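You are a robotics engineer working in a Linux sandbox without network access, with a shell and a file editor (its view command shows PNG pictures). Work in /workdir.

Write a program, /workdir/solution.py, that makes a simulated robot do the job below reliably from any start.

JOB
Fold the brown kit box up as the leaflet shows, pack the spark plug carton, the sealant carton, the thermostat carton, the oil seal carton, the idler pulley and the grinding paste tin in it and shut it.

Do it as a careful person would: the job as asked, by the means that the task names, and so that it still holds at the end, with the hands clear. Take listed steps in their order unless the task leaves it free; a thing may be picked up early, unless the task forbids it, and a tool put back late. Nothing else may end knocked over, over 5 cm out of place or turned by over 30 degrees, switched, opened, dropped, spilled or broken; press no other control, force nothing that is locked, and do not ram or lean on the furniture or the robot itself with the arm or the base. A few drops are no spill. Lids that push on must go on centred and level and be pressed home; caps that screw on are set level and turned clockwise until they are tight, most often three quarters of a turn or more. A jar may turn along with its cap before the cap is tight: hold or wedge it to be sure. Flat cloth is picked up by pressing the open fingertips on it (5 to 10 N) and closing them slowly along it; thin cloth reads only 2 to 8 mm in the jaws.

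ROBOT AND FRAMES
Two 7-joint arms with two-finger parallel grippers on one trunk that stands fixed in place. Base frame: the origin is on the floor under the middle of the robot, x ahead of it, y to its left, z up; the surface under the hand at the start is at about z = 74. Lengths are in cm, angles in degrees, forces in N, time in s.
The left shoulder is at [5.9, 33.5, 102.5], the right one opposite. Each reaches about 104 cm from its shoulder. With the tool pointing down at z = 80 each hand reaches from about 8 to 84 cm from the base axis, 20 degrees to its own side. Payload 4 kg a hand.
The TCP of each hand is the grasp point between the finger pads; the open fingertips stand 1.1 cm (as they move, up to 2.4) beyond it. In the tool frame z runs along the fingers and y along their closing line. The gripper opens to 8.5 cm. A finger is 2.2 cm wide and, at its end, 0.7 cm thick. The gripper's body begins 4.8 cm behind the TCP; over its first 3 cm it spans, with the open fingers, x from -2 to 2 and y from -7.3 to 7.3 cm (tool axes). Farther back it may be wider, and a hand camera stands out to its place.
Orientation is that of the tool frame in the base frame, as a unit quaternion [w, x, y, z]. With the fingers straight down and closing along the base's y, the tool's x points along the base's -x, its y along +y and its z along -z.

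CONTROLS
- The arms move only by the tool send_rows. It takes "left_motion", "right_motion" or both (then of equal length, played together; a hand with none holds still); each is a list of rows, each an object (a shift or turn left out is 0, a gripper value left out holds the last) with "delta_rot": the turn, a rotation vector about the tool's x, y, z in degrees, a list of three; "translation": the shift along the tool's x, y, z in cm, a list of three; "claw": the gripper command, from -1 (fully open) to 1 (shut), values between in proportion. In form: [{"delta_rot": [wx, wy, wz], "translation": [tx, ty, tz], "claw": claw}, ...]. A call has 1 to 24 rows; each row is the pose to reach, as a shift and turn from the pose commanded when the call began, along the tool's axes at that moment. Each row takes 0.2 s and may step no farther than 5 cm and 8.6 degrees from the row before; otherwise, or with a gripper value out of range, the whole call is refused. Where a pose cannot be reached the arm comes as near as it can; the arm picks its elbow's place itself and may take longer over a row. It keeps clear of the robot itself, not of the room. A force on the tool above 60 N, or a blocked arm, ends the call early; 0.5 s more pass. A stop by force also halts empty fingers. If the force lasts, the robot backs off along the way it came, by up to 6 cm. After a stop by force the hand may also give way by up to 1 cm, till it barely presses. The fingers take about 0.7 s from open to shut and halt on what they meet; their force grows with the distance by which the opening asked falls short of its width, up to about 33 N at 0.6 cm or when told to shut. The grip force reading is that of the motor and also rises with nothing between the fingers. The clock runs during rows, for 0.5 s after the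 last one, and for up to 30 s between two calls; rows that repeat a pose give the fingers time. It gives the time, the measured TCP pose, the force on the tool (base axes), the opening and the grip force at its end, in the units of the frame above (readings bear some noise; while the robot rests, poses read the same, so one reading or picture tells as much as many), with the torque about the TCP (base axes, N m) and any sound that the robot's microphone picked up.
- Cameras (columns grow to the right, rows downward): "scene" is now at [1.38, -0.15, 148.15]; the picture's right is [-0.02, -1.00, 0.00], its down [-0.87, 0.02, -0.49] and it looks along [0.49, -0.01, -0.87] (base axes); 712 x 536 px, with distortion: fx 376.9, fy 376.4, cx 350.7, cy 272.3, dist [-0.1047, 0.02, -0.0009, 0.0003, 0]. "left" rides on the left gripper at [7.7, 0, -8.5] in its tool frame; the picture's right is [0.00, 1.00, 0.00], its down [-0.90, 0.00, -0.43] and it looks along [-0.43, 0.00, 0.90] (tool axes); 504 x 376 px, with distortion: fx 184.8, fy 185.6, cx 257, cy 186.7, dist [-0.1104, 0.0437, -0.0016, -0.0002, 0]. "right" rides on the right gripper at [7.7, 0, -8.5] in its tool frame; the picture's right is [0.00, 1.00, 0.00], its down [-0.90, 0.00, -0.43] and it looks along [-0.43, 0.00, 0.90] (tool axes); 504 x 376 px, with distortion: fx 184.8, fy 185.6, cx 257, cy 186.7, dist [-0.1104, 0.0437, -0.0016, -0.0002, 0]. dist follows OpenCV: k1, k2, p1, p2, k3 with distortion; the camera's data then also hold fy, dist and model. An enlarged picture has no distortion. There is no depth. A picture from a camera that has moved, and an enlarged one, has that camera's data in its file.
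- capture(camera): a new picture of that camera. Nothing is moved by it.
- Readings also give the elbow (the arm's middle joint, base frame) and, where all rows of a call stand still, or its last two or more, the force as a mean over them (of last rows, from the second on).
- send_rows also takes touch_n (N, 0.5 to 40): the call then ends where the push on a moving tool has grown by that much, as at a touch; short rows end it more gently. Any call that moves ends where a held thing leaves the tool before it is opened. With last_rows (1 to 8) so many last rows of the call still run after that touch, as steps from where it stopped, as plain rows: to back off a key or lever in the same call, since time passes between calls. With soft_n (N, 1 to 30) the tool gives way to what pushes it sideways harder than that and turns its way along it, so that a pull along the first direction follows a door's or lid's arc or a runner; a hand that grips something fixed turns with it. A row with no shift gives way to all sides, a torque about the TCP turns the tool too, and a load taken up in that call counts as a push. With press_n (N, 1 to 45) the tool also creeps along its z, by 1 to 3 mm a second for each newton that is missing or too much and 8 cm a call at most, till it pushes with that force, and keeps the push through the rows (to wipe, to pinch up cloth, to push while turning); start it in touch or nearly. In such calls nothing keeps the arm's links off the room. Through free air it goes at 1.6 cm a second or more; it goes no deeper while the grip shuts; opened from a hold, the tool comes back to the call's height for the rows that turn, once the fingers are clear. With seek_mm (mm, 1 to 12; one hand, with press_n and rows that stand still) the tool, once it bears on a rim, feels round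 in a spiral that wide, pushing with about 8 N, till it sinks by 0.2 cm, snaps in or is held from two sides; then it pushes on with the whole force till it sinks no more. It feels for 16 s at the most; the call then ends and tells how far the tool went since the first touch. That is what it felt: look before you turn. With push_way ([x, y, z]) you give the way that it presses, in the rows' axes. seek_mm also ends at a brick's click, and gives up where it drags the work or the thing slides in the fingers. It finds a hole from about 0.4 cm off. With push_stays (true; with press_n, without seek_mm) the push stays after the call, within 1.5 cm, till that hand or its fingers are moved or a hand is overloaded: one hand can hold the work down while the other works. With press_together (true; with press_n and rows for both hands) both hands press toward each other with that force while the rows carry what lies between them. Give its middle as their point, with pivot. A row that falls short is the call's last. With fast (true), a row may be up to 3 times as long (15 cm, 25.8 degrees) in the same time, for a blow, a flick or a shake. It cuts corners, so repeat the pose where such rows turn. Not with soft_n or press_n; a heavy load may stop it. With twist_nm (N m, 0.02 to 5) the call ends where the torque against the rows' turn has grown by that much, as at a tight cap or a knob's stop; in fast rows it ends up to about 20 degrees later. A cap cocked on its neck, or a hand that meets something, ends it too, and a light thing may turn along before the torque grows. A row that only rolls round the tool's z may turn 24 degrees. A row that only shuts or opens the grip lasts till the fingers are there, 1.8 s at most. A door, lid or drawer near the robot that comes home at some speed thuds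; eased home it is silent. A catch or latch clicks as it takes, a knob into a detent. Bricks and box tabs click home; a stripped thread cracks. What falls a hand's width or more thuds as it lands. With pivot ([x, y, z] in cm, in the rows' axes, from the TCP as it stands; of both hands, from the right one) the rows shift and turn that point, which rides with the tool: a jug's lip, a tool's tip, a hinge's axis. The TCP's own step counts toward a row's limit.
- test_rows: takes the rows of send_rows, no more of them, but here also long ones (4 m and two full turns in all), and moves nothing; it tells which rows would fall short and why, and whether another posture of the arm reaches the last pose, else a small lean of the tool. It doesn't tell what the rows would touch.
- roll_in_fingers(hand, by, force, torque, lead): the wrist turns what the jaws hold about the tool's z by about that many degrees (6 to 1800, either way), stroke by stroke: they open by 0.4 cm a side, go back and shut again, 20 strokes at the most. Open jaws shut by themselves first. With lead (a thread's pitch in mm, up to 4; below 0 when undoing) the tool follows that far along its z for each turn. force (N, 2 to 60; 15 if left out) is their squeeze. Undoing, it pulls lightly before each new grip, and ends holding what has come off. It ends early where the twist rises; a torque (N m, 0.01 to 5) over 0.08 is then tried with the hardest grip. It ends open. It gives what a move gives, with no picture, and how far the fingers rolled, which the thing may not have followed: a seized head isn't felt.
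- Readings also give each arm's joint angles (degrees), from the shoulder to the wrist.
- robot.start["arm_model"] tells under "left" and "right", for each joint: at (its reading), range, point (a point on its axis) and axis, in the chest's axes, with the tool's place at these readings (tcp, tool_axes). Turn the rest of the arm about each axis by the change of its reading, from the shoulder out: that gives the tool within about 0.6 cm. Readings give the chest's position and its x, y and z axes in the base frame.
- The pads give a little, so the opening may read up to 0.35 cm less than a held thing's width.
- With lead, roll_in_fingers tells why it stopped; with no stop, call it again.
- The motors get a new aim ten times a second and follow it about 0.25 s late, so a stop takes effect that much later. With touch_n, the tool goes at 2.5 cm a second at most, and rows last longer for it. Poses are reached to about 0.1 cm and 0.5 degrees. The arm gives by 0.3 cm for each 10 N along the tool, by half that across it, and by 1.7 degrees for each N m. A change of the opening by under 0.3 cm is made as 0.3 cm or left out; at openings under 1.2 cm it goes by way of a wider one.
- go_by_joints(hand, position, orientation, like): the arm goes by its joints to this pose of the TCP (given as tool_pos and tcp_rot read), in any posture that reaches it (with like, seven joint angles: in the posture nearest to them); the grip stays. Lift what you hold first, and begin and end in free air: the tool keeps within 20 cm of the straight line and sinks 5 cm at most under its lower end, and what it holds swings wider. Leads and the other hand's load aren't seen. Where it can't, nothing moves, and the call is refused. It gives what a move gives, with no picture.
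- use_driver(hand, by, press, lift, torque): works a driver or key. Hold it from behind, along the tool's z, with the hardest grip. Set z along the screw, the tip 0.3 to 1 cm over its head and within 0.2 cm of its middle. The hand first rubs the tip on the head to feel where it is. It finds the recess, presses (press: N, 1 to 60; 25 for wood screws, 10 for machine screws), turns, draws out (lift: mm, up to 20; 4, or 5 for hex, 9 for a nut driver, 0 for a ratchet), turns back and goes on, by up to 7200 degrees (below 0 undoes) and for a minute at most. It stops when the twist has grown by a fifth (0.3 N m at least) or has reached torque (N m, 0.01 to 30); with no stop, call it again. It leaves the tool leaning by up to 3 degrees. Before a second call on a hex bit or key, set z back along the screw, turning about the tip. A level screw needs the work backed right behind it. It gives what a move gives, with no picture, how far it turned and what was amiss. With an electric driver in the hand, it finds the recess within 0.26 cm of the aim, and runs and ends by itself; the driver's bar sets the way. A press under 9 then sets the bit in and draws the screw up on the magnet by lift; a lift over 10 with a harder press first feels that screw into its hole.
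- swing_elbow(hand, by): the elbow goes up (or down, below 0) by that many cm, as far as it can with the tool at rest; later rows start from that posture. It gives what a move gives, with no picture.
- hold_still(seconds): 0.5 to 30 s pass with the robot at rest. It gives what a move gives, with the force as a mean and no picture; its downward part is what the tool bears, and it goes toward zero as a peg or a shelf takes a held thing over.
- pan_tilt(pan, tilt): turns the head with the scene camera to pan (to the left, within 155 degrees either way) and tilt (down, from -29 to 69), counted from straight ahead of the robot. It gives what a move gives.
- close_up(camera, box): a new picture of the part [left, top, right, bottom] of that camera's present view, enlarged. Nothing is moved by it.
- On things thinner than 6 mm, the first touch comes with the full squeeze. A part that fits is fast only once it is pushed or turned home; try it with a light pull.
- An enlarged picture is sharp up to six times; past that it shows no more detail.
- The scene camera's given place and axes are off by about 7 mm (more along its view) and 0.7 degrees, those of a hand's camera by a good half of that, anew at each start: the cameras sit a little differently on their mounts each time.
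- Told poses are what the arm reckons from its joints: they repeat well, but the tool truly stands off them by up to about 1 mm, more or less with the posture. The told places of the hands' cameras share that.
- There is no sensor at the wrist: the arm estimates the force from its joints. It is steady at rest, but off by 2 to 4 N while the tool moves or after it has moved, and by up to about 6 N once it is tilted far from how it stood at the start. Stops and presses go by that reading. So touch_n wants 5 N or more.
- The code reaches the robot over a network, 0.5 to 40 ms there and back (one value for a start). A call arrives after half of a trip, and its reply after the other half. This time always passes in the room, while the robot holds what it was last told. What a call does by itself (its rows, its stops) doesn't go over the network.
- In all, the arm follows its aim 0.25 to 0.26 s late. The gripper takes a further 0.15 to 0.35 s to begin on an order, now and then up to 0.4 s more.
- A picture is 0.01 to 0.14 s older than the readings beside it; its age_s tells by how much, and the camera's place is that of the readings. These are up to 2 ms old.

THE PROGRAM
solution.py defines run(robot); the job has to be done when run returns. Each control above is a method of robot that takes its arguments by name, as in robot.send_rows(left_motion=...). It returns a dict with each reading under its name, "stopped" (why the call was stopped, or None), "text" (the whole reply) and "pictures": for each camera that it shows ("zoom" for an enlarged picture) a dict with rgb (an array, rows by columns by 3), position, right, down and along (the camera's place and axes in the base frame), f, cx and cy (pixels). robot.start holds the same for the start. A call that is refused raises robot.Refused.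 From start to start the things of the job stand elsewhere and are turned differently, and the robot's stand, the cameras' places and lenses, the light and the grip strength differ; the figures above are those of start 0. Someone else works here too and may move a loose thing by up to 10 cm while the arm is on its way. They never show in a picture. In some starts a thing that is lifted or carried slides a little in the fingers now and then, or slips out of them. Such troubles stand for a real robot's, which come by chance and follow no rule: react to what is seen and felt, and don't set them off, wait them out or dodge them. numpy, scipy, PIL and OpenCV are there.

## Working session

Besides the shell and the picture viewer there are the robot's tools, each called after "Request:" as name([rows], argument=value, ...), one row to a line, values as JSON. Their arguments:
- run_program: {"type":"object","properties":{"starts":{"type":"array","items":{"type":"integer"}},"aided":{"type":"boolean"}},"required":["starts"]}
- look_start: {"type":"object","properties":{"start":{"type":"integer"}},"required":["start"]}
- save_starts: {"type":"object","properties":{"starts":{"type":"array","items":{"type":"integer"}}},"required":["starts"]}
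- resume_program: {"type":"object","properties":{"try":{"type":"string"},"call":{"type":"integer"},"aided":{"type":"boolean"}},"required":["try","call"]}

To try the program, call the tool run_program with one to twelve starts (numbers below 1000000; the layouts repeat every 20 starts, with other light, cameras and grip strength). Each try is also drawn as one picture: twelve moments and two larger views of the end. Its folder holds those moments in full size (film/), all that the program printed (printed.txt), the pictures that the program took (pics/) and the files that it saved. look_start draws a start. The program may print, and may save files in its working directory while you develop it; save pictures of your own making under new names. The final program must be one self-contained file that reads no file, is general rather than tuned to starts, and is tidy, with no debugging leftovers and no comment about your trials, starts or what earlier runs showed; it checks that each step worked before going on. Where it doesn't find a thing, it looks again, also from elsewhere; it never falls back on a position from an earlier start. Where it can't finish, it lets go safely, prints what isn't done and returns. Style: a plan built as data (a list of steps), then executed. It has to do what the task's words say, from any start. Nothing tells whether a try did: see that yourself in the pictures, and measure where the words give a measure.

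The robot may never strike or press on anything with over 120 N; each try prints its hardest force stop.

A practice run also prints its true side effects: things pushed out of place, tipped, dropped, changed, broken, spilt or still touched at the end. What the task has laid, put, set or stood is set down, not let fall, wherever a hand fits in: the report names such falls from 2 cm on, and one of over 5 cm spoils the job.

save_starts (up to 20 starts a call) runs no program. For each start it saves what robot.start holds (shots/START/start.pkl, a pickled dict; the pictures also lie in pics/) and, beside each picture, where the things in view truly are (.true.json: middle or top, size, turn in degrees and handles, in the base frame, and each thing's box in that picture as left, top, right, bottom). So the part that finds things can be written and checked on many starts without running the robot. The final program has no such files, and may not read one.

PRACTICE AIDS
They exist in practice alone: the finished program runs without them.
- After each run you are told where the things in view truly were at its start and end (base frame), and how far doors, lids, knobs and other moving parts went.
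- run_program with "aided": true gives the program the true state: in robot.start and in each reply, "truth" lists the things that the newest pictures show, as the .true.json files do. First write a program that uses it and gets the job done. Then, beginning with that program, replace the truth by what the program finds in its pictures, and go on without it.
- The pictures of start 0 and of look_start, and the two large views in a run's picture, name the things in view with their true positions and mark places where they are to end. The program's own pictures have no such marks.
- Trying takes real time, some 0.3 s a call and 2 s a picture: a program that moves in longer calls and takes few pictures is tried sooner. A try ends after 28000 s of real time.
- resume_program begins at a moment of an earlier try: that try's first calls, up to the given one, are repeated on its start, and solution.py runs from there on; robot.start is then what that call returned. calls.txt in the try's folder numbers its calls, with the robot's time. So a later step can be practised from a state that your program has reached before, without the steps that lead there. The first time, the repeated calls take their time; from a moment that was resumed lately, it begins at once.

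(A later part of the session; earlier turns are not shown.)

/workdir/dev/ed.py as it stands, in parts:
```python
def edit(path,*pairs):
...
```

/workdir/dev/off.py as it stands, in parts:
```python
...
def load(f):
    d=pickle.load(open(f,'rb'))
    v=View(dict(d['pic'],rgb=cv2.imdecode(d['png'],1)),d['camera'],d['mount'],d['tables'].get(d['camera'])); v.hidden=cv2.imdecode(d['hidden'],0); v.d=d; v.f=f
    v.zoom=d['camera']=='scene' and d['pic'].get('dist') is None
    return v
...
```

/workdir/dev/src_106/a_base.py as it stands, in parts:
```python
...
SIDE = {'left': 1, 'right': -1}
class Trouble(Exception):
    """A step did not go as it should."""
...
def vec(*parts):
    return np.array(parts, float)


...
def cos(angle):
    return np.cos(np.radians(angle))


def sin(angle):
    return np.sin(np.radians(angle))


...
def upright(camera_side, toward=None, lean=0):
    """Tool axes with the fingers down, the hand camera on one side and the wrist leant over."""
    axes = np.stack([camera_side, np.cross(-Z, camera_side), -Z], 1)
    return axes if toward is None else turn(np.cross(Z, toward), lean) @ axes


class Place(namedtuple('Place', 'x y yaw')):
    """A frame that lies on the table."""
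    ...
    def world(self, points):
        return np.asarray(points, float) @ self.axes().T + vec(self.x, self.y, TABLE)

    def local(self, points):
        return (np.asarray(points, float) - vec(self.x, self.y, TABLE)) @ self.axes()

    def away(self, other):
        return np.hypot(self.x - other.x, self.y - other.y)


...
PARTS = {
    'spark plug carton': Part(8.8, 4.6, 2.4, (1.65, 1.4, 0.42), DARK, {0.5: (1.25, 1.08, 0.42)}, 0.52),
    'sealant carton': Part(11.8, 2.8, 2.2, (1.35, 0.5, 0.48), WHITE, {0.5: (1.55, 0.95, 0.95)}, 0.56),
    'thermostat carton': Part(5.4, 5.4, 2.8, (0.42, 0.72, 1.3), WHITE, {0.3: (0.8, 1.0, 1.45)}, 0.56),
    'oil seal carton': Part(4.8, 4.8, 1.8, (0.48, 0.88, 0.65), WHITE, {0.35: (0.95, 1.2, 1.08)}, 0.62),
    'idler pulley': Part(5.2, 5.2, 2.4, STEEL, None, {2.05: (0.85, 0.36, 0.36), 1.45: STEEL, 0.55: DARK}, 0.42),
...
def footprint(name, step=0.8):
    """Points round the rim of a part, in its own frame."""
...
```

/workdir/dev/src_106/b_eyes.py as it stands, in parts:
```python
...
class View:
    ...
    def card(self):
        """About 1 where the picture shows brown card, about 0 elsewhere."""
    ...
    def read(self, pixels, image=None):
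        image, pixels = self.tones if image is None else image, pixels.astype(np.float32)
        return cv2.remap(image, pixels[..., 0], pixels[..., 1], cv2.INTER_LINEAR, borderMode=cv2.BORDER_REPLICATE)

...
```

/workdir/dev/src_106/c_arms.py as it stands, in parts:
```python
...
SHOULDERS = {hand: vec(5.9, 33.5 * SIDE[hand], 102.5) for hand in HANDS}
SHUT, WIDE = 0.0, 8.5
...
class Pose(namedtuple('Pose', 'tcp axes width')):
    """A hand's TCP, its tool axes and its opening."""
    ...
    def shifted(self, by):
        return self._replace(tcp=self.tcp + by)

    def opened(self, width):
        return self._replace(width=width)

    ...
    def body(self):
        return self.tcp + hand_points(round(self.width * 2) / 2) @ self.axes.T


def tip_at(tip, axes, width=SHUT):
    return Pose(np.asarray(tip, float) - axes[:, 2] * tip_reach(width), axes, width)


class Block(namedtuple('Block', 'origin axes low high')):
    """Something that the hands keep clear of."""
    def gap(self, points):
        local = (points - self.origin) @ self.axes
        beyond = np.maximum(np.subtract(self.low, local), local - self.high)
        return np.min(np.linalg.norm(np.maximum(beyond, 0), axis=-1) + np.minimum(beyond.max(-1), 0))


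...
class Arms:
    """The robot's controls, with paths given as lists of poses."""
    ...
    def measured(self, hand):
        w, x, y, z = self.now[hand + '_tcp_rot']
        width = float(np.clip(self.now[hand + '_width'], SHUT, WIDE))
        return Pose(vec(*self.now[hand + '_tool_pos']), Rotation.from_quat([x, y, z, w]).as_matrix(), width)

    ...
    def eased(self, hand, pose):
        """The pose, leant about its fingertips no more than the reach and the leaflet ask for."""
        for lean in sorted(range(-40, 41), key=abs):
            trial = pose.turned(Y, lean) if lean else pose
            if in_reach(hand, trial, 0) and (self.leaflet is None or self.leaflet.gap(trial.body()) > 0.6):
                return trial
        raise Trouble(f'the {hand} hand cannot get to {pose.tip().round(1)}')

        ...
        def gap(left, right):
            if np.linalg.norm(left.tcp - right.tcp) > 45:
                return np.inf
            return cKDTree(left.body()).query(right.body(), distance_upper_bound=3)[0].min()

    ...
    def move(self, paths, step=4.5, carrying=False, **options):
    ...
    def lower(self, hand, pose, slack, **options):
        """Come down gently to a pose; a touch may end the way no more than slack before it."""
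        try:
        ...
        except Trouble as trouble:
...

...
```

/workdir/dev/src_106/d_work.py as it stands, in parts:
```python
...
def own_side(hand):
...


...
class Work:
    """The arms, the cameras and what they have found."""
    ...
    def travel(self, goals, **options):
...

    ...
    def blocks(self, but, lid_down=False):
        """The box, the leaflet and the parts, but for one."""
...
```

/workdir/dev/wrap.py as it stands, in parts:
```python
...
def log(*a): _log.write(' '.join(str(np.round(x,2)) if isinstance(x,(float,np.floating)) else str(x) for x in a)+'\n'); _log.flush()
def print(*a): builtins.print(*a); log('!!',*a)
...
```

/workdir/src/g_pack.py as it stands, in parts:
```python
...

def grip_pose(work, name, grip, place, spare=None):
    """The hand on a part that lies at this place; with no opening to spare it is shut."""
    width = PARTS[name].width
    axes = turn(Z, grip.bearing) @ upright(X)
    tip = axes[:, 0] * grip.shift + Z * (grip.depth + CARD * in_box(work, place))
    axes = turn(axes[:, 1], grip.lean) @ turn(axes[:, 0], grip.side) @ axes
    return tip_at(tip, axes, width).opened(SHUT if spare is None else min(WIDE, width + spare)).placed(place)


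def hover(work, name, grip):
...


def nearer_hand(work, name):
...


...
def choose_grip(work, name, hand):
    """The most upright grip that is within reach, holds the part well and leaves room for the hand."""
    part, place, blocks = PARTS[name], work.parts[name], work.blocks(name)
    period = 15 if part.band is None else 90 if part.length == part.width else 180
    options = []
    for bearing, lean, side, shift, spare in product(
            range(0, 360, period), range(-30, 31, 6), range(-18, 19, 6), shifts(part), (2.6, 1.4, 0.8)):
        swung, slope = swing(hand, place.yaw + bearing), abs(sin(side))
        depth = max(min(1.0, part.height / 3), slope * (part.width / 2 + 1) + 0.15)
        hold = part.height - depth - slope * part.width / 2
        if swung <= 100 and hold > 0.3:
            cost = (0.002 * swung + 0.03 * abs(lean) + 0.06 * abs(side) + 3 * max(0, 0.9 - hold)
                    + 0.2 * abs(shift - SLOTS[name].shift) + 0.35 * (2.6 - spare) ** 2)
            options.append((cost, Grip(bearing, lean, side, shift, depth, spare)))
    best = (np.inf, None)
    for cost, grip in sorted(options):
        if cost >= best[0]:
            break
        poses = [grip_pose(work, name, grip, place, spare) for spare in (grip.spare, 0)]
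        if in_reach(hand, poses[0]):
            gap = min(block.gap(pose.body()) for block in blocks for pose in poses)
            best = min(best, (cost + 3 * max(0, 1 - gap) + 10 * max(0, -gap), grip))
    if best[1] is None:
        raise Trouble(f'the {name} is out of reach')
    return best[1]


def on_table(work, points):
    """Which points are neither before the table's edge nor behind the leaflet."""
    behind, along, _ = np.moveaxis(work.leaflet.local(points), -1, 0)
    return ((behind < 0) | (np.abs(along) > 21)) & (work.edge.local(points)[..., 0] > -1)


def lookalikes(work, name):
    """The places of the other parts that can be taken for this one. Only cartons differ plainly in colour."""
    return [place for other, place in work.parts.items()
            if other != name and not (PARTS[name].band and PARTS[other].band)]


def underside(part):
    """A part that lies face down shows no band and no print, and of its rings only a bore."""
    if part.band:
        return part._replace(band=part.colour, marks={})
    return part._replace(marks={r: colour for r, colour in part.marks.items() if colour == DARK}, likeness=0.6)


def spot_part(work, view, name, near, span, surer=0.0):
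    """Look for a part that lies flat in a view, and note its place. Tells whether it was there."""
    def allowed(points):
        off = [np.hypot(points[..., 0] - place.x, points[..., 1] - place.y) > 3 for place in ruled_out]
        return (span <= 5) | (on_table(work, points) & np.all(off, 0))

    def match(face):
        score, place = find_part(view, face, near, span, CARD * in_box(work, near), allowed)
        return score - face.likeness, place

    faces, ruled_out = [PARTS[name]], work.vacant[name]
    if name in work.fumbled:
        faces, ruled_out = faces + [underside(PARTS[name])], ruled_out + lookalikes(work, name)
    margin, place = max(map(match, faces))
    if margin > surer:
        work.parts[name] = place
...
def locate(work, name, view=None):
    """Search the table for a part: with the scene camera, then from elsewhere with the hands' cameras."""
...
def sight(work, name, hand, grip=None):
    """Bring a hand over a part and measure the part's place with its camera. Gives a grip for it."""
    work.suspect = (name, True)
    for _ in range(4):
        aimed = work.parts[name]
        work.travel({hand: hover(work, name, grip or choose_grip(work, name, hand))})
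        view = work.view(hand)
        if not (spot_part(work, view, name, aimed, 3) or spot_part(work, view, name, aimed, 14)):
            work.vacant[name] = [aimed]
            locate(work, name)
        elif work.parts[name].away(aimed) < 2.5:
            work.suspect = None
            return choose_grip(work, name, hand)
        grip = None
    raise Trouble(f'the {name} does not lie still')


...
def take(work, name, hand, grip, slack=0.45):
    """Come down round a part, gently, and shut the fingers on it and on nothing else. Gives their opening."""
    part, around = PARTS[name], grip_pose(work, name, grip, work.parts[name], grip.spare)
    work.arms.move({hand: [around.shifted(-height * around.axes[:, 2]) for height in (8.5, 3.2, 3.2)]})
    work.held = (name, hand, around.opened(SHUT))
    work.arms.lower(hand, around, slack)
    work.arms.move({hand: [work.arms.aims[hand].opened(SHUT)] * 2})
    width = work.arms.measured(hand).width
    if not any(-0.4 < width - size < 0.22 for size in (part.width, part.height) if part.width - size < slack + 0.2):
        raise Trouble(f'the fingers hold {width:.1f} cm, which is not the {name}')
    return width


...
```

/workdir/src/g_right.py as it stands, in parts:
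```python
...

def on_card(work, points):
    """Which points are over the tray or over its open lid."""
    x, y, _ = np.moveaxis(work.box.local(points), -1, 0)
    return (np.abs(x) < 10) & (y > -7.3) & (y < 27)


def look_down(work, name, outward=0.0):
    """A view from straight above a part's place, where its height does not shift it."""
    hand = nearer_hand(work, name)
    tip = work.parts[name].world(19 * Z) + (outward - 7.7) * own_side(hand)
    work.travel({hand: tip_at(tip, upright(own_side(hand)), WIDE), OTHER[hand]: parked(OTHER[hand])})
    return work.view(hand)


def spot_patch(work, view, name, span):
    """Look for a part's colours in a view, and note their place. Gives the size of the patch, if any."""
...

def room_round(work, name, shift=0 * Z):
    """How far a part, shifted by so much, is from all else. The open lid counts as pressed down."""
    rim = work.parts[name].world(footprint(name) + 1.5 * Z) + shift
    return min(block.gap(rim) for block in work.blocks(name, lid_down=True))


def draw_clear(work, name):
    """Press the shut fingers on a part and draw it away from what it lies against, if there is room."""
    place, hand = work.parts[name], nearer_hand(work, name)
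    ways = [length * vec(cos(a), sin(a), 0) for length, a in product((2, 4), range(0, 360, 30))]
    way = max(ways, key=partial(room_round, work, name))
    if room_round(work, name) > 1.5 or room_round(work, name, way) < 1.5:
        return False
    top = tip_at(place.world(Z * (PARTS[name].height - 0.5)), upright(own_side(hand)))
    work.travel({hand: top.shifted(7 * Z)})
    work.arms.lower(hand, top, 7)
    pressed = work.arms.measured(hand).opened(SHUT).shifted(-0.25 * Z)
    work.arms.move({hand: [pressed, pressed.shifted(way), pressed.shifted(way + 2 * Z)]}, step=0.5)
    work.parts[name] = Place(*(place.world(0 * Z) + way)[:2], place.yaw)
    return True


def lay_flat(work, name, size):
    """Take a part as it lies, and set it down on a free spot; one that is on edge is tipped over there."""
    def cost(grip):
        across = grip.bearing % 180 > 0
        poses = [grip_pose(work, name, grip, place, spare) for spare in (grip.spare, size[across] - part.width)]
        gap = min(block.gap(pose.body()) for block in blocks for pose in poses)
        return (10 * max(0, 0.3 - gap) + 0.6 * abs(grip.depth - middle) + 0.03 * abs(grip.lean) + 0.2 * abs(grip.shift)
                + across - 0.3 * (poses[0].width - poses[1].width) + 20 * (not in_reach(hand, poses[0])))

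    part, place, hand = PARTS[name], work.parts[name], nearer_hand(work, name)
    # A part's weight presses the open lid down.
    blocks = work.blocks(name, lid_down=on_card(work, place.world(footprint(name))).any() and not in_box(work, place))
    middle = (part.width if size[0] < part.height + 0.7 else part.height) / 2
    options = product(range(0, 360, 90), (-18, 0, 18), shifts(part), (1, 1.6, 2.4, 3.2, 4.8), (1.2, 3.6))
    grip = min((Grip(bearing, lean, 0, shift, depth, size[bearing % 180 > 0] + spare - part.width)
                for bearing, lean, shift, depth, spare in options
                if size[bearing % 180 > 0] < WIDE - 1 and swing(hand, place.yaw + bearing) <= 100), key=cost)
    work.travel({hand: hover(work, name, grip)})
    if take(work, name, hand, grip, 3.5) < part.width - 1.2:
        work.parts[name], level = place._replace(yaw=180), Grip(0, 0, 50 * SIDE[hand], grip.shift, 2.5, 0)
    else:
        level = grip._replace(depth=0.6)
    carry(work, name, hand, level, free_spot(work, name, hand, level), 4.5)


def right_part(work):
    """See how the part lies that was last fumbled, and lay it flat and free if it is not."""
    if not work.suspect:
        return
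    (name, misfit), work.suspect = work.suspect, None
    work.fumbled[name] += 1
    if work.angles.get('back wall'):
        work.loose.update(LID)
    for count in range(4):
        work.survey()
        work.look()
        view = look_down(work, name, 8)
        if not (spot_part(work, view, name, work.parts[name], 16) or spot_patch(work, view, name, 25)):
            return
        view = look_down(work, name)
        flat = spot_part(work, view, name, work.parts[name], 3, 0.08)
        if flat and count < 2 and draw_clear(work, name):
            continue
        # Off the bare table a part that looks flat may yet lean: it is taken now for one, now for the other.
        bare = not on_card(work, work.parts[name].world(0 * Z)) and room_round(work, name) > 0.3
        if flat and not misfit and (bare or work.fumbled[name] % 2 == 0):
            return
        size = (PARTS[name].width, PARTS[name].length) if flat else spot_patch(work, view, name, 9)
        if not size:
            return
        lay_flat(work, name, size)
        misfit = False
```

```bash
cd /workdir && ls runs/106_start335 | head -30; cat dev/off.py; cat dev/wrap.py; head -30 runs/106_start335/log.txt | cut -c1-200
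```

```text
calls.txt
film
film.png
joints.txt
log.txt
pics
printed.txt
solution.py
state00.pkl
state01.pkl
state02.pkl
state03.pkl
state04.pkl
state05.pkl
state06.pkl
state07.pkl
state08.pkl
state09.pkl
state10.pkl
state11.pkl
state12.pkl
state13.pkl
state14.pkl
state15.pkl
state16.pkl
state17.pkl
state18.pkl
state19.pkl
view001.pkl
view002.pkl
# offline helpers: exec the source, load saved views
import glob,pickle,sys,time
exec(''.join(open(f).read() for f in sorted(glob.glob('/workdir/src/*.py'))))
np.set_printoptions(precision=2,suppress=True,linewidth=200)
def load(f):
    d=pickle.load(open(f,'rb'))
    v=View(dict(d['pic'],rgb=cv2.imdecode(d['png'],1)),d['camera'],d['mount'],d['tables'].get(d['camera'])); v.hidden=cv2.imdecode(d['hidden'],0); v.d=d; v.f=f
    v.zoom=d['camera']=='scene' and d['pic'].get('dist') is None
    return v
def files(*pats): return [f for p in pats for f in sorted(glob.glob(f'/workdir/runs/{p}/view*.pkl'))]
def bgr(v): return np.ascontiguousarray(np.asarray(v.picture['rgb'])[...,::-1])

# ======================= development wrapper
import pickle, builtins, base64, time as _time
np.set_printoptions(precision=2, suppress=True, linewidth=220)
_log=open('log.txt','w'); _jl=open('joints.txt','w'); _st={'n':0,'truth':{},'k':0,'step':''}
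def log(*a): _log.write(' '.join(str(np.round(x,2)) if isinstance(x,(float,np.floating)) else str(x) for x in a)+'\n'); _log.flush()
def print(*a): builtins.print(*a); log('!!',*a)
TN={'near wall':'left side','far wall':'right side','near wing':'left lid wing','far wing':'right lid wing','flap':'lid flap'}
def tname(n): return 'brown kit box '+TN.get(n,n.replace('near','left').replace('far','right'))
def tangles(): return {n:_st['truth'][tname(n)]['now'] for n in PANELS if tname(n) in _st['truth']}
def short(): return ' '.join(f"{''.join(w[0] for w in n.split()) if ' ' in n and 'wing' not in n else n.replace('near ','n').replace('far ','f') if 'wing' in n else n}={v:.0f}" if n!='front wall' else f'FW={v:.0f}' for n,v in tangles().items() if abs(v)>1.5 and n in _st['seen'])
def tbox():
    b=_st['truth'].get('brown kit box')
    if not b: return None
    ys=[]
    for n in('near wall','far wall','front wall','back wall'):
        t=_st['truth'].get(tname(n))
        if t and n in _st['seen']: ys.append(b['yaw']+wrapped(heading(t['axis'])-b['yaw'],90))
    return Place(*b['centre'][:2],float(np.mean(ys+[b['yaw']])))
_call=Arms.call
def _c(self,control,**k):
    r=_call(self,control,**k); _st['n']+=1
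    if r.get('truth'):
        _st['truth'].update({t['name']:t for t in r['truth']}); names={t['name'] for t in r['truth']}; _st['seen']={n for n in PANELS if tname(n) in names}; _st['names']=names
    h=re.findall(r'heard:.*',r['text'])
    if control=='send_rows' and (OPT.get('verbose') and any(v in _st['step'] for v in OPT['verbose']) or r['stopped'] or h):
        w=_st['work']; B=w.box or Place(0,0,0)
        log('   ',_st['n'],f"{r['clock']:.0f}s",short() if _st['truth'] else '',*[f"|{x[0]} tip{B.local(self.measured(x).tip()).round(1)} F{(self.force(x)@B.axes()).round()} w{self.measured(x).width:.2f}" for x in HANDS if x+'_motion' in k],*h,(r['stopped'] or '')[:90])
    if control=='send_rows' and r.get('truth'):
        for name,x,_ in [_st['work'].held]*bool(_st['work'].held):
            t=[t for t in r['truth'] if t['name']==name]; P=self.measured(x)
            if t and x+'_motion' in k: log('      held',_st['n'],((t[0]['centre']-P.tip())@P.axes).round(1),'yaw',round(wrapped(t[0]['yaw']-heading(P.axes[:,0]),90)),'tilt',t[0]['tilt'],f'w{P.width:.2f}',self.force(x).round())
    if control in('send_rows','go_by_joints'):
        _jl.write(f"{_st['n']} {_st['step'][-16:]} "+' | '.join(f"{np.round(r[x+'_joint angles']).astype(int)} tip{self.measured(x).tip().round().astype(int)} att{attitude(x,self.measured(x).axes).round().astype(int)}" if x+'_motion' in k or k.get('hand')==x else '' for x in HANDS)+'\n'); _jl.flush()
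    if control=='send_rows' and re.search('short|reach',r['text']): log('    TEXT',[l for l in r['text'].split('\n') if re.search('short|reach',l)],self.now['left_joint angles'],self.now['right_joint angles'])
    if control=='send_rows':
        for x in HANDS:
            q=np.abs(r[x+'_joint angles']); m=(vec(175,126,175,145,175,117,175)-q); _st['jm']=min(_st.get('jm',(99,'')),(round(m.min()),f'{x[0]}{m.argmin()+1}'))
            _st['fm']=max(_st.get('fm',0),np.linalg.norm(r[x+'_ft_force']))
    return r
Arms.call=_c
_view=Work.view
def _v(self,camera,around=None):
    v=_view(self,camera,around); _st['k']+=1; v.k=_st['k']
    if OPT.get('save',1):
        pic={k:x for k,x in v.picture.items() if k!='rgb'}
        pickle.dump(dict(pic=pic,png=cv2.imencode('.png',np.asarray(v.picture['rgb']))[1],hidden=cv2.imencode('.png',v.hidden)[1],camera=camera,mount=v.mount,step=_st['step'],box=self.box and tuple(self.box),angles=dict(self.angles),loose=set(self.loose),
          parts={k:tuple(p) for k,p in self.parts.items()},tables=self.tables,tbox=_st['truth'] and tbox() and tuple(tbox()),tangles=tangles(),truth={k:t for k,t in _st['truth'].items() if k in _st.get('names',())},edge=self.edge and tuple(self.edge),leaflet=self.leaflet and tuple(self.leaflet),n=_st['n']),open(f'view{v.k:03}.pkl','wb'))
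    return v
Work.view=_v
_fit=fit_box
def fit_box(*a,**k):
    r=_fit(*a,**k); _st['agree']=r[1]; return r
def moved():
    for n in PARTS:
        t=_st['truth'].get(n)
        if t:
            old=_st.setdefault('pp',{}).get(n); _st['pp'][n]=t['centre']
            if old and n not in _st['step'] and not in_box(_st['work'],Place(*t['centre'][:2],0)) and np.linalg.norm(np.subtract(old,t['centre']))>0.7: log('    MOVED',n,old,t['centre'])
_look=Work.look
def _l(self):
    before=self.box; v=_look(self); t=_st['truth'] and tbox()
    log('    look',v.k,f"agree {_st['agree']:.2f} moved",vec(*self.box)-before,*(['err',vec(*self.box)-t] if t else []))
    if OPT.get('true_box'): self.box=t
    moved()
    return v
Work.look=_l
_hinge=hinge_angle
def hinge_angle(views,place,before,after,name):
    m=_hinge(views,place,before,after,name); t=tangles().get(name)
    log('    hinge',_st['k']-1,name,'true',t,'seen',m,'|',short() if t is not None else '')
    return t if OPT.get('true_hinges') else m
_spot=spot_part
def spot_part(work,view,name,near,span,*a):
    t=_st['truth'].get(name); ok=None
    if not OPT.get('true_parts'): ok=_spot(work,view,name,near,span,*a)
    else:
        if t: work.parts[name]=Place(*t['centre'][:2],t['yaw'])
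        ok=bool(t)
    p=work.parts.get(name); B=work.box
    log('    part',view.k,name[:7],ok,f"score {_st.get('score',0):.2f}",*(['at',(B.local(p.world(0*Z))[:2] if in_box(work,p) else vec(p.x,p.y)).round(1)] if p else []),*(['err',vec(p.x-t['centre'][0],p.y-t['centre'][1],wrapped(p.yaw-t['yaw'],90) if PARTS[name].band else 0).round(1),f"z{t['centre'][2]-74:.1f} tilt",t['tilt']] if t and p else []))
    return ok
_fp=find_part
def find_part(*a,**k):
    r=_fp(*a,**k); _st['score']=r[0] if a[1].marks else max(r[0],_st['score']); return r
_sp=spot_patch
def spot_patch(work,view,name,span):
    r=_sp(work,view,name,span); t=_st['truth'].get(name); p=work.parts[name]
    log('    patch',view.k,name[:7],r and np.round(r,1),'at',work.box.local(p.world(0*Z))[:2].round(1),*(['err',vec(p.x-t['centre'][0],p.y-t['centre'][1]).round(1),f"z{t['centre'][2]-74:.1f} tilt",t['tilt']] if t else [])); return r
_take=take
def take(work,name,hand,grip,*a):
    if a: log('    grip',np.round(grip,1))
    return _take(work,name,hand,grip,*a)
_send=Arms.send
def _s(self,rows,options):
    w=_st['work']
    for name,hand,_ in [w.held]*bool(w.held):
        ys=OPT.get('slip',{}).get(name[:3])
        if ys and hand in rows and len(rows[hand])>5 and not options:
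            y=[w.box.local(p.tip())[1] for p in rows[hand]]; k=int(np.argmin(np.abs(np.array(y)-ys[0])))
            if abs(y[k]-ys[0])<3:
                log('    INJECT',name,w.box.local(rows[hand][k].tip())); ys.pop(0)
                rows={hand:[p.opened(PARTS[name].width+1.2) if k<=i<k+3 else p for i,p in enumerate((rows[hand][:k+2]+rows[hand][k+1:k+2]*3)[:24])]}
                _send(self,rows,options); return 'the held thing left the tool (injected)'
    return _send(self,rows,options)
Arms.send=_s
def _pack_state(w):
    d={k:v for k,v in w.__dict__.items() if k not in('arms','overview','parts','held','vacant')}
    d={k:(('Place',tuple(v)) if isinstance(v,Place) else v) for k,v in d.items()}
    o=w.overview
    return dict(d=d,parts={k:tuple(p) for k,p in w.parts.items()},aims={h:tuple(p) for h,p in w.arms.aims.items()},leaflet=w.arms.leaflet and tuple(w.arms.leaflet),truth=_st['truth'],
       overview=o and (dict(o.picture,rgb=None),cv2.imencode('.jpg',np.asarray(o.picture['rgb']))[1],o.mount))
def run(robot):
    work=Work(robot); _st['work']=work; first=0; _st['seen']=set(PANELS)
    if robot.start.get('truth'): _st['truth'].update({t['name']:t for t in robot.start['truth']})
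    if STATE:
        first,n,s=pickle.loads(base64.b64decode(STATE)); _st['n']=n
        for k,v in s['d'].items(): setattr(work,k,Place(*v[1]) if isinstance(v,tuple) and v[:1]==('Place',) else v)
        work.parts={k:Place(*p) for k,p in s['parts'].items()}; work.arms.aims={h:Pose(*p) for h,p in s['aims'].items()}; work.arms.leaflet=s['leaflet'] and Block(*s['leaflet'])
        if s['overview']: work.overview=View(dict(s['overview'][0],rgb=cv2.imdecode(s['overview'][1],1)),'scene',s['overview'][2])
        if robot.start.get('truth'): _st['truth']={**s['truth'],**_st['truth']}
    for number,step in enumerate(PLAN):
        if number<first or number in OPT.get('skip',()): continue
        if number>OPT.get('last',99): break
        pickle.dump((number,_st['n'],_pack_state(work)),open(f'state{number:02}.pkl','wb')); _st['step']=step.name; _st.pop('jm',0); _st.pop('fm',0)
        log(f"#{number} {step.name} call {_st['n']} t={work.arms.now['clock']:.0f}")
        ok=attempt(work,step)
        if step.skill is find_blank and work.box: log('    mounts',*[v.round(2) for v in work.mounts.values()],*(['err',vec(*work.box)-tbox()] if _st['truth'] else []))
        if step.skill is choose_station: log('    box',vec(*work.box),'edge',vec(*work.edge),'leaflet',vec(*work.leaflet),'station',vec(*work.station),work.first_side)
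        if _st.get('jm',(99,))[0]<8 or _st.get('fm',0)>40: log('    joint margin',_st.get('jm'),'force',_st.get('fm'))
        if not ok:
            print('Not done:', step.name); return
    log('END',work.arms.now['clock'],short() if _st['truth'] else '')
    if 'extra' in globals(): extra(work)
#0 find the blank call 0 t=0
    mounts [-0.32  0.42  0.18 -0.31 -0.35 -0.28] [ 0.15  0.27 -0.17  0.23 -0.09  0.81] [-0.18 -0.34  0.25  0.47 -0.12 -1.41] err [0.15 0.07 0.04]
    joint margin (5, 'l7') force 4.27
#1 find the table edge and the leaflet call 14 t=43
#2 find the parts call 16 t=47
    look 9 agree 0.98 moved [-0.   -0.01 -0.01] err [0.14 0.06 0.04]
    part 8 spark p True score 0.66 at [83.4 25.1] err [0.1 0.2 0. ] z1.2 tilt 0
    part 8 sealant True score 0.82 at [64.8 34.9] err [0.1 0.  0. ] z1.1 tilt 0
    part 8 thermos True score 0.73 at [ 86.  -36.7] err [0.1 0.  0. ] z1.4 tilt 0
    part 8 oil sea True score 0.73 at [ 77.9 -48.4] err [0.1 0.1 1. ] z0.9 tilt 0
    part 8 idler p True score 0.72 at [ 63.2 -38. ] err [0.1 0.  0. ] z1.2 tilt 0
    part 8 grindin True score 0.79 at [49.7 37.4] err [0.1 0.  0. ] z1.2 tilt 0
#3 choose where to fold call 19 t=49
    box [54.94 -5.84  4.04] edge [ 41.95 -12.03   0.  ] leaflet [82.66 -7.42 -3.  ] station [54.5 -8.   0. ] -1
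#4 clear the way call 19 t=49
#5 raise the first side wall call 19 t=49
    look 10 agree 0.98 moved [0.03 0.   0.05] err [0.17 0.06 0.08]
    look 11 agree 0.99 moved [ 0.6   0.09 -0.12] err [ 0.07  0.05 -0.03]
    hinge 11 near wall true 89.6 seen 87.5 | nfe=-40
#6 find the parts again call 30 t=83
    look 14 agree 1.00 moved [-0.01 -0.    0.01] err [ 0.06  0.04 -0.03]
    part 13 spark p True score 0.67 at [83.4 25.1] err [0.1 0.2 0. ] z1.2 tilt 0
    part 13 sealant True score 0.82 at [64.8 34.9] err [0.1 0.  0. ] z1.1 tilt 0
    part 13 thermos True score 0.73 at [ 86.  -36.7] err [0.1 0.  0. ] z1.4 tilt 0
    part 13 oil sea True score 0.73 at [ 77.9 -48.4] err [0.1 0.1 1. ] z0.9 tilt 0
    part 13 idler p True score 0.72 at [ 63.2 -38. ] err [0.1 0.  0. ] z1.2 tilt 0
    part 13 grindin True score 0.79 at [49.7 37.4] err [0.1 0.  0. ] z1.2 tilt 0
#7 clear the way again call 33 t=86
#8 move the blank call 33 t=86
    look 15 agree 1.00 moved [-0.03  0.   -0.05] err [ 0.03  0.05 -0.08]
```

View /workdir/runs/106_start335/film.png

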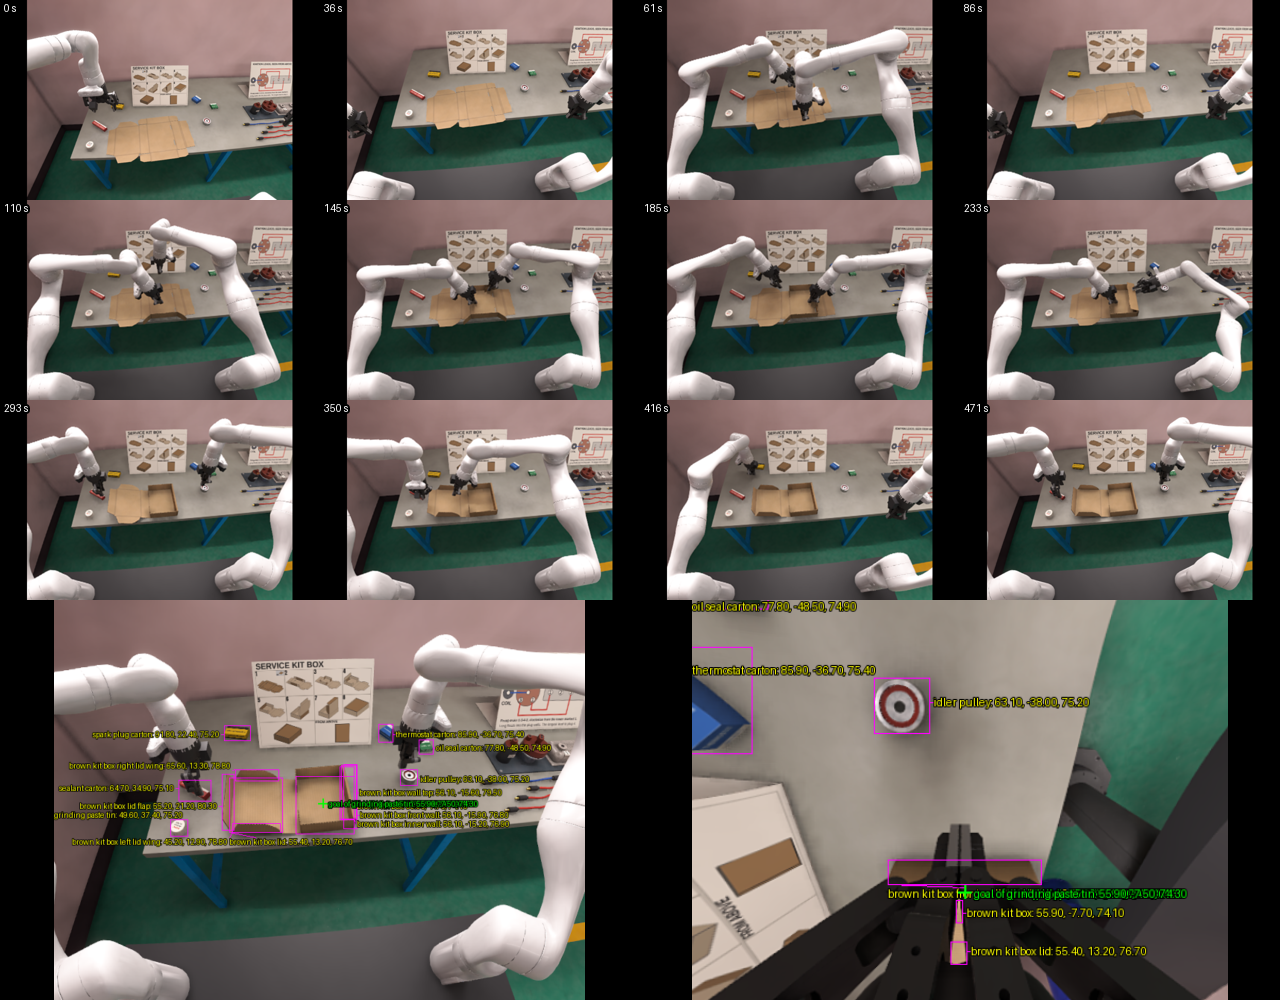

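```bash
cd /workdir && grep -h "MOVED" runs/*/log.txt | sort | uniq | awk '{$1=$1};1' | cut -c1-140 | head -80; ls runs | wc -l
```

```text
MOVED grinding paste tin [41.6, 24.8, 75.2] [41.0, 31.9, 75.2]
MOVED grinding paste tin [41.6, 24.8, 75.2] [41.1, 31.9, 75.2]
MOVED grinding paste tin [41.6, 8.5, 75.2] [36.1, 20.6, 75.2]
MOVED grinding paste tin [41.6, 8.5, 75.2] [37.0, 21.9, 75.2]
MOVED grinding paste tin [41.6, 8.5, 75.2] [37.0, 22.0, 75.2]
MOVED grinding paste tin [41.6, 8.5, 75.2] [37.1, 22.0, 75.2]
MOVED grinding paste tin [41.6, 8.5, 75.2] [37.1, 22.1, 75.2]
MOVED grinding paste tin [42.7, 40.8, 75.2] [48.8, -6.7, 75.5]
MOVED grinding paste tin [45.4, 22.4, 75.2] [59.4, -14.6, 75.5]
MOVED grinding paste tin [49.2, 21.5, 75.2] [47.0, 25.0, 75.2]
MOVED grinding paste tin [49.2, 21.5, 75.2] [47.1, 24.9, 75.2]
MOVED grinding paste tin [49.2, 21.5, 75.2] [55.0, 22.4, 75.2]
MOVED grinding paste tin [55.0, 22.4, 75.2] [48.0, 25.9, 75.2]
MOVED grinding paste tin [65.3, 28.4, 75.2] [70.7, 33.8, 75.2]
MOVED idler pulley [27.2, -26.4, 75.2] [31.0, -41.8, 75.2]
MOVED idler pulley [27.6, -22.5, 75.2] [27.2, -26.4, 75.2]
MOVED idler pulley [27.6, -22.5, 75.2] [31.9, -42.9, 75.2]
MOVED idler pulley [27.6, -22.5, 75.2] [31.9, -43.0, 75.2]
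MOVED idler pulley [27.6, -22.5, 75.2] [32.0, -42.8, 75.2]
MOVED idler pulley [27.6, -22.5, 75.2] [33.0, -44.1, 75.2]
MOVED idler pulley [51.4, -37.9, 75.2] [36.3, -3.2, 75.5]
MOVED idler pulley [57.4, -42.1, 75.2] [58.1, -42.8, 75.2]
MOVED idler pulley [57.4, -42.1, 75.2] [58.9, -42.9, 75.2]
MOVED idler pulley [57.4, -42.1, 75.2] [58.9, -43.0, 75.2]
MOVED idler pulley [57.4, -42.1, 75.2] [59.0, -42.9, 75.2]
MOVED idler pulley [57.4, -42.1, 75.2] [59.1, -43.0, 75.2]
MOVED idler pulley [58.8, -38.1, 75.2] [35.2, -11.7, 75.5]
MOVED idler pulley [68.8, -46.6, 75.2] [46.7, -12.2, 75.5]
MOVED idler pulley [71.4, -40.9, 75.2] [40.6, -4.1, 75.5]
MOVED oil seal carton [32.6, -38.1, 74.9] [41.8, -9.4, 75.2]
MOVED oil seal carton [43.7, -49.4, 74.9] [53.0, -18.0, 75.2]
MOVED oil seal carton [46.7, -33.0, 74.9] [46.1, -36.9, 74.9]
MOVED oil seal carton [46.7, -33.0, 74.9] [46.6, -41.1, 74.9]
MOVED oil seal carton [46.7, -33.0, 74.9] [49.0, -41.9, 74.9]
MOVED sealant carton [49.4, 38.7, 75.1] [44.4, -9.9, 75.4]
MOVED sealant carton [52.6, 29.4, 75.1] [56.1, -10.6, 75.4]
MOVED sealant carton [54.7, 24.1, 75.1] [52.7, 29.4, 75.1]
MOVED sealant carton [54.7, 24.1, 75.1] [56.8, 31.9, 75.1]
MOVED sealant carton [54.7, 24.1, 75.1] [58.7, 32.1, 75.1]
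MOVED sealant carton [56.2, 38.7, 75.1] [45.7, -2.2, 75.4]
MOVED sealant carton [56.6, -8.8, 75.4] [61.9, -37.9, 75.1]
MOVED sealant carton [58.5, 17.1, 75.1] [58.9, 26.9, 75.1]
MOVED sealant carton [58.5, 17.1, 75.1] [59.1, 28.0, 75.1]
MOVED sealant carton [58.5, 17.2, 75.1] [59.1, 26.1, 75.1]
MOVED sealant carton [59.8, 19.9, 75.1] [58.0, 28.9, 75.1]
MOVED sealant carton [59.8, 19.9, 75.1] [61.9, 23.0, 75.1]
MOVED sealant carton [59.8, 19.9, 75.1] [63.9, 24.0, 75.1]
MOVED sealant carton [59.8, 19.9, 75.1] [63.9, 24.9, 75.1]
MOVED sealant carton [59.8, 19.9, 75.1] [63.9, 25.0, 75.1]
MOVED sealant carton [60.1, -4.4, 78.0] [60.7, -4.6, 76.1]
MOVED spark plug carton [32.0, 33.9, 75.2] [35.5, -18.8, 75.5]
MOVED spark plug carton [33.9, 20.3, 75.2] [33.1, 21.8, 75.2]
MOVED spark plug carton [33.9, 20.4, 75.2] [33.8, 24.1, 75.2]
MOVED spark plug carton [33.9, 20.4, 75.2] [34.0, 23.9, 75.2]
MOVED spark plug carton [33.9, 20.4, 75.2] [36.1, 29.9, 75.2]
MOVED spark plug carton [34.7, 29.8, 75.2] [29.0, 38.1, 75.2]
MOVED spark plug carton [34.7, 29.8, 75.2] [29.5, 36.6, 75.2]
MOVED spark plug carton [34.7, 29.8, 75.2] [35.1, 30.9, 75.2]
MOVED spark plug carton [34.7, 29.8, 75.2] [35.1, 31.0, 75.2]
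MOVED spark plug carton [35.0, 30.9, 75.2] [40.9, -11.1, 75.5]
MOVED spark plug carton [35.4, 26.9, 75.2] [32.9, 31.0, 75.2]
MOVED spark plug carton [35.4, 26.9, 75.2] [34.0, 30.9, 75.2]
MOVED spark plug carton [35.4, 26.9, 75.2] [34.0, 31.0, 75.2]
MOVED spark plug carton [35.4, 26.9, 75.2] [34.1, 30.8, 75.2]
MOVED spark plug carton [35.4, 26.9, 75.2] [35.0, 30.8, 75.2]
MOVED spark plug carton [35.8, 31.9, 75.2] [34.5, 38.6, 75.2]
MOVED spark plug carton [35.8, 31.9, 75.2] [36.0, -10.2, 75.5]
MOVED spark plug carton [46.2, 29.3, 75.2] [62.0, 31.1, 75.2]
MOVED spark plug carton [46.2, 29.4, 75.2] [58.1, 32.0, 75.2]
MOVED spark plug carton [46.2, 29.4, 75.2] [63.0, 31.0, 75.2]
MOVED spark plug carton [46.2, 29.4, 75.2] [63.0, 32.0, 75.2]
MOVED spark plug carton [46.2, 29.4, 75.2] [64.0, 31.1, 75.2]
MOVED spark plug carton [46.3, 27.3, 75.2] [46.5, 25.5, 75.2]
MOVED spark plug carton [46.3, 27.3, 75.2] [46.6, 25.8, 75.2]
MOVED spark plug carton [46.5, 25.5, 75.2] [45.0, 28.0, 75.2]
MOVED spark plug carton [50.0, 26.3, 75.2] [54.7, 34.3, 75.2]
MOVED spark plug carton [50.3, 32.0, 75.2] [50.0, 34.1, 75.2]
MOVED spark plug carton [50.8, 20.8, 75.2] [39.9, 27.0, 75.2]
MOVED spark plug carton [50.8, 20.8, 75.2] [39.9, 27.1, 75.2]
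MOVED spark plug carton [50.8, 20.8, 75.2] [40.0, 27.0, 75.2]
219
```

```bash
cd /workdir && cat > dev/reach1.py <<'E'
exec(open('dev/off.py').read())
import json
for s in range(20):
    f=glob.glob(f'shots/{s}/**/*scene*.true.json',recursive=True)[0]
    T=json.load(open(f)); T=T if isinstance(T,list) else T.get('things',T)
    out=[]
    for t in T:
        if t['name'] in PARTS:
            c=t['centre']; h='left' if c[1]>0 else 'right'
            d=np.hypot(c[0]-5.9,c[1]-33.5*SIDE[h])
            if d>70: out.append(f"{t['name'][:5]}({c[0]:.0f},{c[1]:.0f}) y{t['yaw']:.0f} d{d:.0f}")
    print(s,*out)
E
python3 dev/reach1.py
```

```text
0
1
2
3
4
5
6 spark(79,15) y132 d75 idler(82,-51) y-98 d79
7 oil s(78,-24) y-83 d72
8 seala(82,26) y116 d77
9
10
11
12
13
14 seala(78,14) y-90 d75
15 spark(83,25) y76 d78 therm(86,-37) y34 d80 oil s(78,-49) y93 d73
16
17 idler(81,-28) y97 d75
18 seala(78,19) y-153 d73 idler(82,-49) y38 d77
19
```

```bash
cd /workdir && cat > /tmp/e1.py <<'E'
exec(open('dev/ed.py').read())
edit('src/g_pack.py',
('''    """The most upright grip that is within reach, holds the part well and leaves room for the hand."""
''','''    """The most upright grip that is within reach, holds the part well and leaves room for the hand, if any."""
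'''),
('''    if best[1] is None:
        raise Trouble(f'the {name} is out of reach')
    return best[1]
''','''    return best[1]


def room_round(work, name, shift=0 * Z):
    """How far a part, shifted by so much, is from all else. The open lid counts as pressed down."""
    rim = work.parts[name].world(footprint(name) + 1.5 * Z) + shift
    return min(block.gap(rim) for block in work.blocks(name, lid_down=True))


def stretch(work, name, shift=0 * Z):
    """How far a part, shifted by so much, lies beyond the easy reach of the nearer hand."""
    return np.hypot(*(work.parts[name].world(0 * Z) + shift - SHOULDERS[nearer_hand(work, name)])[:2]) - 76


def shifts_round(*lengths):
    return [length * vec(cos(a), sin(a), 0) for length, a in product(lengths, range(0, 360, 30))]


def draw(work, name, way):
    """Press the shut fingers on a part and draw it over the table."""
    place, hand = work.parts[name], nearer_hand(work, name)
    top = tip_at(place.world(Z * (PARTS[name].height - 0.5)), upright(own_side(hand)))
    work.travel({hand: top.shifted(7 * Z)})
    work.arms.lower(hand, top, 7)
    pressed = work.arms.measured(hand).opened(SHUT).shifted(-0.25 * Z)
    work.arms.move({hand: [pressed, pressed.shifted(way), pressed.shifted(way + 2 * Z)]}, step=0.5)
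    work.parts[name] = Place(*(place.world(0 * Z) + way)[:2], place.yaw)


def draw_near(work, name):
    """Draw a part that lies too far for a grip toward the robot, past all else."""
    def cost(way):
        room = min(room_round(work, name, share * way) for share in (0.25, 0.5, 0.75, 1))
        return max(0, stretch(work, name, way)) + 6 * max(0, 2 - room) + 0.1 * np.linalg.norm(way)

    draw(work, name, min(shifts_round(4, 7, 10, 13), key=cost))
'''),
('''    for _ in range(4):
        aimed = work.parts[name]
        work.travel({hand: hover(work, name, grip or choose_grip(work, name, hand))})
        view = work.view(hand)
        if not (spot_part(work, view, name, aimed, 3) or spot_part(work, view, name, aimed, 14)):
            work.vacant[name] = [aimed]
            locate(work, name)
        elif work.parts[name].away(aimed) < 2.5:
            work.suspect = None
            return choose_grip(work, name, hand)
        grip = None
    raise Trouble(f'the {name} does not lie still')
''','''    for _ in range(5):
        aimed, grip = work.parts[name], grip or choose_grip(work, name, hand)
        if not grip:
            draw_near(work, name)
            continue
        work.travel({hand: hover(work, name, grip)})
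        view = work.view(hand)
        seen = spot_part(work, view, name, aimed, 3) or spot_part(work, view, name, aimed, 14)
        if not seen:
            work.vacant[name] = [aimed]
            locate(work, name)
        grip = choose_grip(work, name, hand)
        if seen and grip and work.parts[name].away(aimed) < 2.5:
            work.suspect = None
            return grip
    raise Trouble(f'the {name} does not lie still within reach')
'''),
('''    if not any(-0.4 < width - size < 0.22 for size in (part.width, part.height) if part.width - size < slack + 0.2):
''','''    # Beside the box, a little too much may be the thickness of its card.
    excess = 0.22 if room_round(work, name) < 2 or on_card(work, work.parts[name].world(0 * Z)) else 0.5
    if not any(-0.4 < width - size < excess for size in (part.width, part.height) if part.width - size < slack + 0.2):
'''),
('''def grip_pose(''','''def on_card(work, points):
    """Which points are over the tray or over its open lid."""
    x, y, _ = np.moveaxis(work.box.local(points), -1, 0)
    return (np.abs(x) < 10) & (y > -7.3) & (y < 27)


def grip_pose('''))
s=open('src/g_right.py').read()
a=s.index('def on_card'); b=s.index('def look_down'); s=s[:a]+s[b:]
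a=s.index('def room_round'); b=s.index('def lay_flat')
s=s[:a]+'''def draw_clear(work, name):
    """Draw a part away from what it lies against, if there is room. Tells whether it did."""
    way = max(shifts_round(2, 4), key=partial(room_round, work, name))
    needed = room_round(work, name) < 1.5 < room_round(work, name, way)
    if needed:
        draw(work, name, way)
    return needed


'''+s[b:]
open('src/g_right.py','w').write(s)
edit('src/g_right.py',
('''        if not (spot_part(work, view, name, work.parts[name], 16) or spot_patch(work, view, name, 25)):
            return
''','''        if not (spot_part(work, view, name, work.parts[name], 16) or spot_patch(work, view, name, 25)):
            return
        if stretch(work, name) > 5:
            return draw_near(work, name)
'''))
E
python3 /tmp/e1.py && grep -h "held" runs/10[3-6]_*/log.txt | head -0; python3 - <<'E'
import re,glob,collections
# widths of first grips per part
d=collections.defaultdict(list)
for f in glob.glob('/workdir/runs/09[2-9]_*/log.txt')+glob.glob('/workdir/runs/10[0-6]_*/log.txt'):
    step=None; prev=None
    for l in open(f):
        if l.startswith('#'): step=l.split()[3] if ' pack the' in l else None; n=0
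        m=re.match(r'\s+held \d+ .* tilt (\d+) w([\d.]+)',l)
        if m and step:
            n+=1
            if n==3: d[step].append(float(m.group(2)))
import numpy as np
for k,v in d.items(): print(k,len(v),np.round(np.sort(v)[[0,1,2,len(v)//2,-5,-4,-3,-2,-1]],2))
E
```

```text
spark 49 [0.   0.   0.   4.59 4.61 4.61 4.61 4.84 8.21]
sealant 46 [0.   0.   0.   2.79 2.81 2.89 3.95 5.4  5.42]
thermostat 42 [0.   0.21 5.38 5.4  5.43 5.44 5.44 5.45 5.45]
oil 42 [3.12 4.68 4.68 4.72 4.75 4.76 4.76 4.77 4.77]
idler 42 [0.   0.   0.   5.15 5.21 5.21 5.21 5.21 7.8 ]
grinding 40 [0.   0.   0.   4.49 4.53 4.53 4.53 4.53 4.54]
```

```bash
cd /workdir && cat > /tmp/e2.py <<'E'
exec(open('dev/ed.py').read())
edit('src/g_pack.py',
('''    # Beside the box, a little too much may be the thickness of its card.
    excess = 0.22 if room_round(work, name) < 2 or on_card(work, work.parts[name].world(0 * Z)) else 0.5
''','''    # Less than the card's thickness is allowed for, and more only where the fingers stand aslant.
    excess = 0.22 + part.height * abs(sin(grip.side))
'''),
('''def on_card(work, points):
    """Which points are over the tray or over its open lid."""
    x, y, _ = np.moveaxis(work.box.local(points), -1, 0)
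    return (np.abs(x) < 10) & (y > -7.3) & (y < 27)


''',''))
edit('src/g_right.py',('def look_down(','''def on_card(work, points):
    """Which points are over the tray or over its open lid."""
    x, y, _ = np.moveaxis(work.box.local(points), -1, 0)
    return (np.abs(x) < 10) & (y > -7.3) & (y < 27)


def look_down('''))
E
python3 /tmp/e2.py && cat > dev/reach2.py <<'E'
exec(open('dev/off.py').read())
import types
def mkwork(f):
    first,n,s=pickle.load(open(f,'rb'))
    w=Work.__new__(Work); w.arms=Arms.__new__(Arms)
    for k,v in s['d'].items(): setattr(w,k,Place(*v[1]) if isinstance(v,tuple) and v[:1]==('Place',) else v)
    w.parts={k:Place(*p) for k,p in s['parts'].items()}; w.arms.aims={h:Pose(*p) for h,p in s['aims'].items()}; w.arms.leaflet=Block(*s['leaflet'])
    return w
if __name__=='__main__':
  w=mkwork('runs/106_start335/state19.pkl')
  for name in ('spark plug carton','thermostat carton','oil seal carton'):
    p0=w.parts[name]; hand=nearer_hand(w,name); print(name,np.round(p0,1))
    for dx in (10,7,4,0,-4):
        row=[]
        for dy in (-9,-6,-3,0,3,6,9):
            if np.hypot(dx,dy)>10.5: row.append('     .      '); continue
            w.parts[name]=Place(p0.x+dx,p0.y+dy,p0.yaw)
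            if room_round(w,name)<0.3: row.append('    hit     '); continue
            g=choose_grip(w,name,hand); tag=''
            try:
                if g:
                    gap=min(b.gap(grip_pose(w,name,g,w.parts[name],g.spare).body()) for b in w.blocks(name))
                    tag=f'{g.lean:3d},{g.side:3d},{gap:4.1f}'
                    w.arms.eased(hand,hover(w,name,g))
                else:
                    def draw(work,name,way):
                        global tag
                        top=tip_at(work.parts[name].world(Z*(PARTS[name].height-.5)),upright(own_side(hand)))
                        tag=f'D{way[0]:4.0f},{way[1]:4.0f}  '
                        for sh in (7*Z,0*Z,way/2,way): w.arms.eased(hand,top.shifted(sh))
                    draw_near(w,name)
            except Trouble as t: tag=tag[:-1]+'!'
            row.append(tag)
        print(f'{dx:3d}',' | '.join(row))
    w.parts[name]=p0
E
time python3 dev/reach2.py
```

```text
spark plug carton [83.4 25.1 76. ]
 10      .       |      .       | D -13,   0   | D -13,   0   | D -13,   0   |      .       |      .      
  7      .       | D -11,   6   | D -10,   0   | D  -9,   5   | D  -9,   5   | D  -9,   5   |      .      
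  4     hit      | D  -6,  11   | D  -7,   0   |  18,-18, 4.7 |  12,-18, 7.9 |   6,-18,11.4 |   6,-18,10.5
  0     hit      |     hit      |   0,-18, 5.5 |   6,-12, 7.3 |   6,-12,10.0 |   6,-12, 9.1 |   6,-12, 8.1
 -4   0,-12, 1.3 |   0,-12, 3.2 |   6, -6, 5.1 |   0, -6, 6.8 |   0, -6, 8.4 |   0, -6, 7.0 |   0, -6, 5.6
thermostat carton [ 86.  -36.7  34. ]
 10      .       |      .       | D -13,   0   | D -13,   0   | D -11,  -7 ! |      .       |      .      
  7      .       | -30, 12, 1.6 | -30, 12, 2.4 | -30, 12, 1.1 | -30, 12,-1.! | -30, 12,-2.! |      .      
  4 -30,  6, 1.8 | -30,  6, 1.8 | -30,  6, 1.9 | -30,  6, 2.0 | -30,  6,-0.1 |     hit      |     hit     
  0 -30,  0, 2.3 | -24,  0, 3.3 | -24,  0, 3.3 | -24,  0, 2.9 | -30, -6, 0.8 |     hit      |     hit     
 -4     hit      | -18,  0, 2.7 | -18,  0, 3.4 | -12,  0, 3.7 | -12,  0, 2.0 |     hit      |     hit     
oil seal carton [ 77.9 -48.4  94. ]
 10      .       |      .       | -30,  0, 5.7 | -24,  0, 2.9 | -24,  0, 1.0 |      .       |      .      
  7      .       | -24,  0, 8.8 | -24,  0, 6.0 | -18,  0, 3.0 | -18,  0, 1.0 |     hit      |      .      
  4 -18,  0,12.0 | -18,  0, 9.4 | -18,  0, 6.6 | -18,  0, 4.1 | -12,  0, 2.2 | -24, -6, 1.0 |     hit     
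  0 -12,  0,13.4 | -12,  0,11.2 | -12,  0, 9.0 |  -6,  0, 7.2 |  -6,  0, 5.5 |  -6,  0, 3.9 |  -6,  0, 3.5
 -4  -6,  0,12.8 |   6,  0,12.2 |   0,  0,10.8 |   0,  0, 8.2 |   0,  0, 5.7 |   0,  0, 3.8 |   0,  0, 3.5
real	0m11.000s
user	0m11.074s
sys	0m0.052s
```

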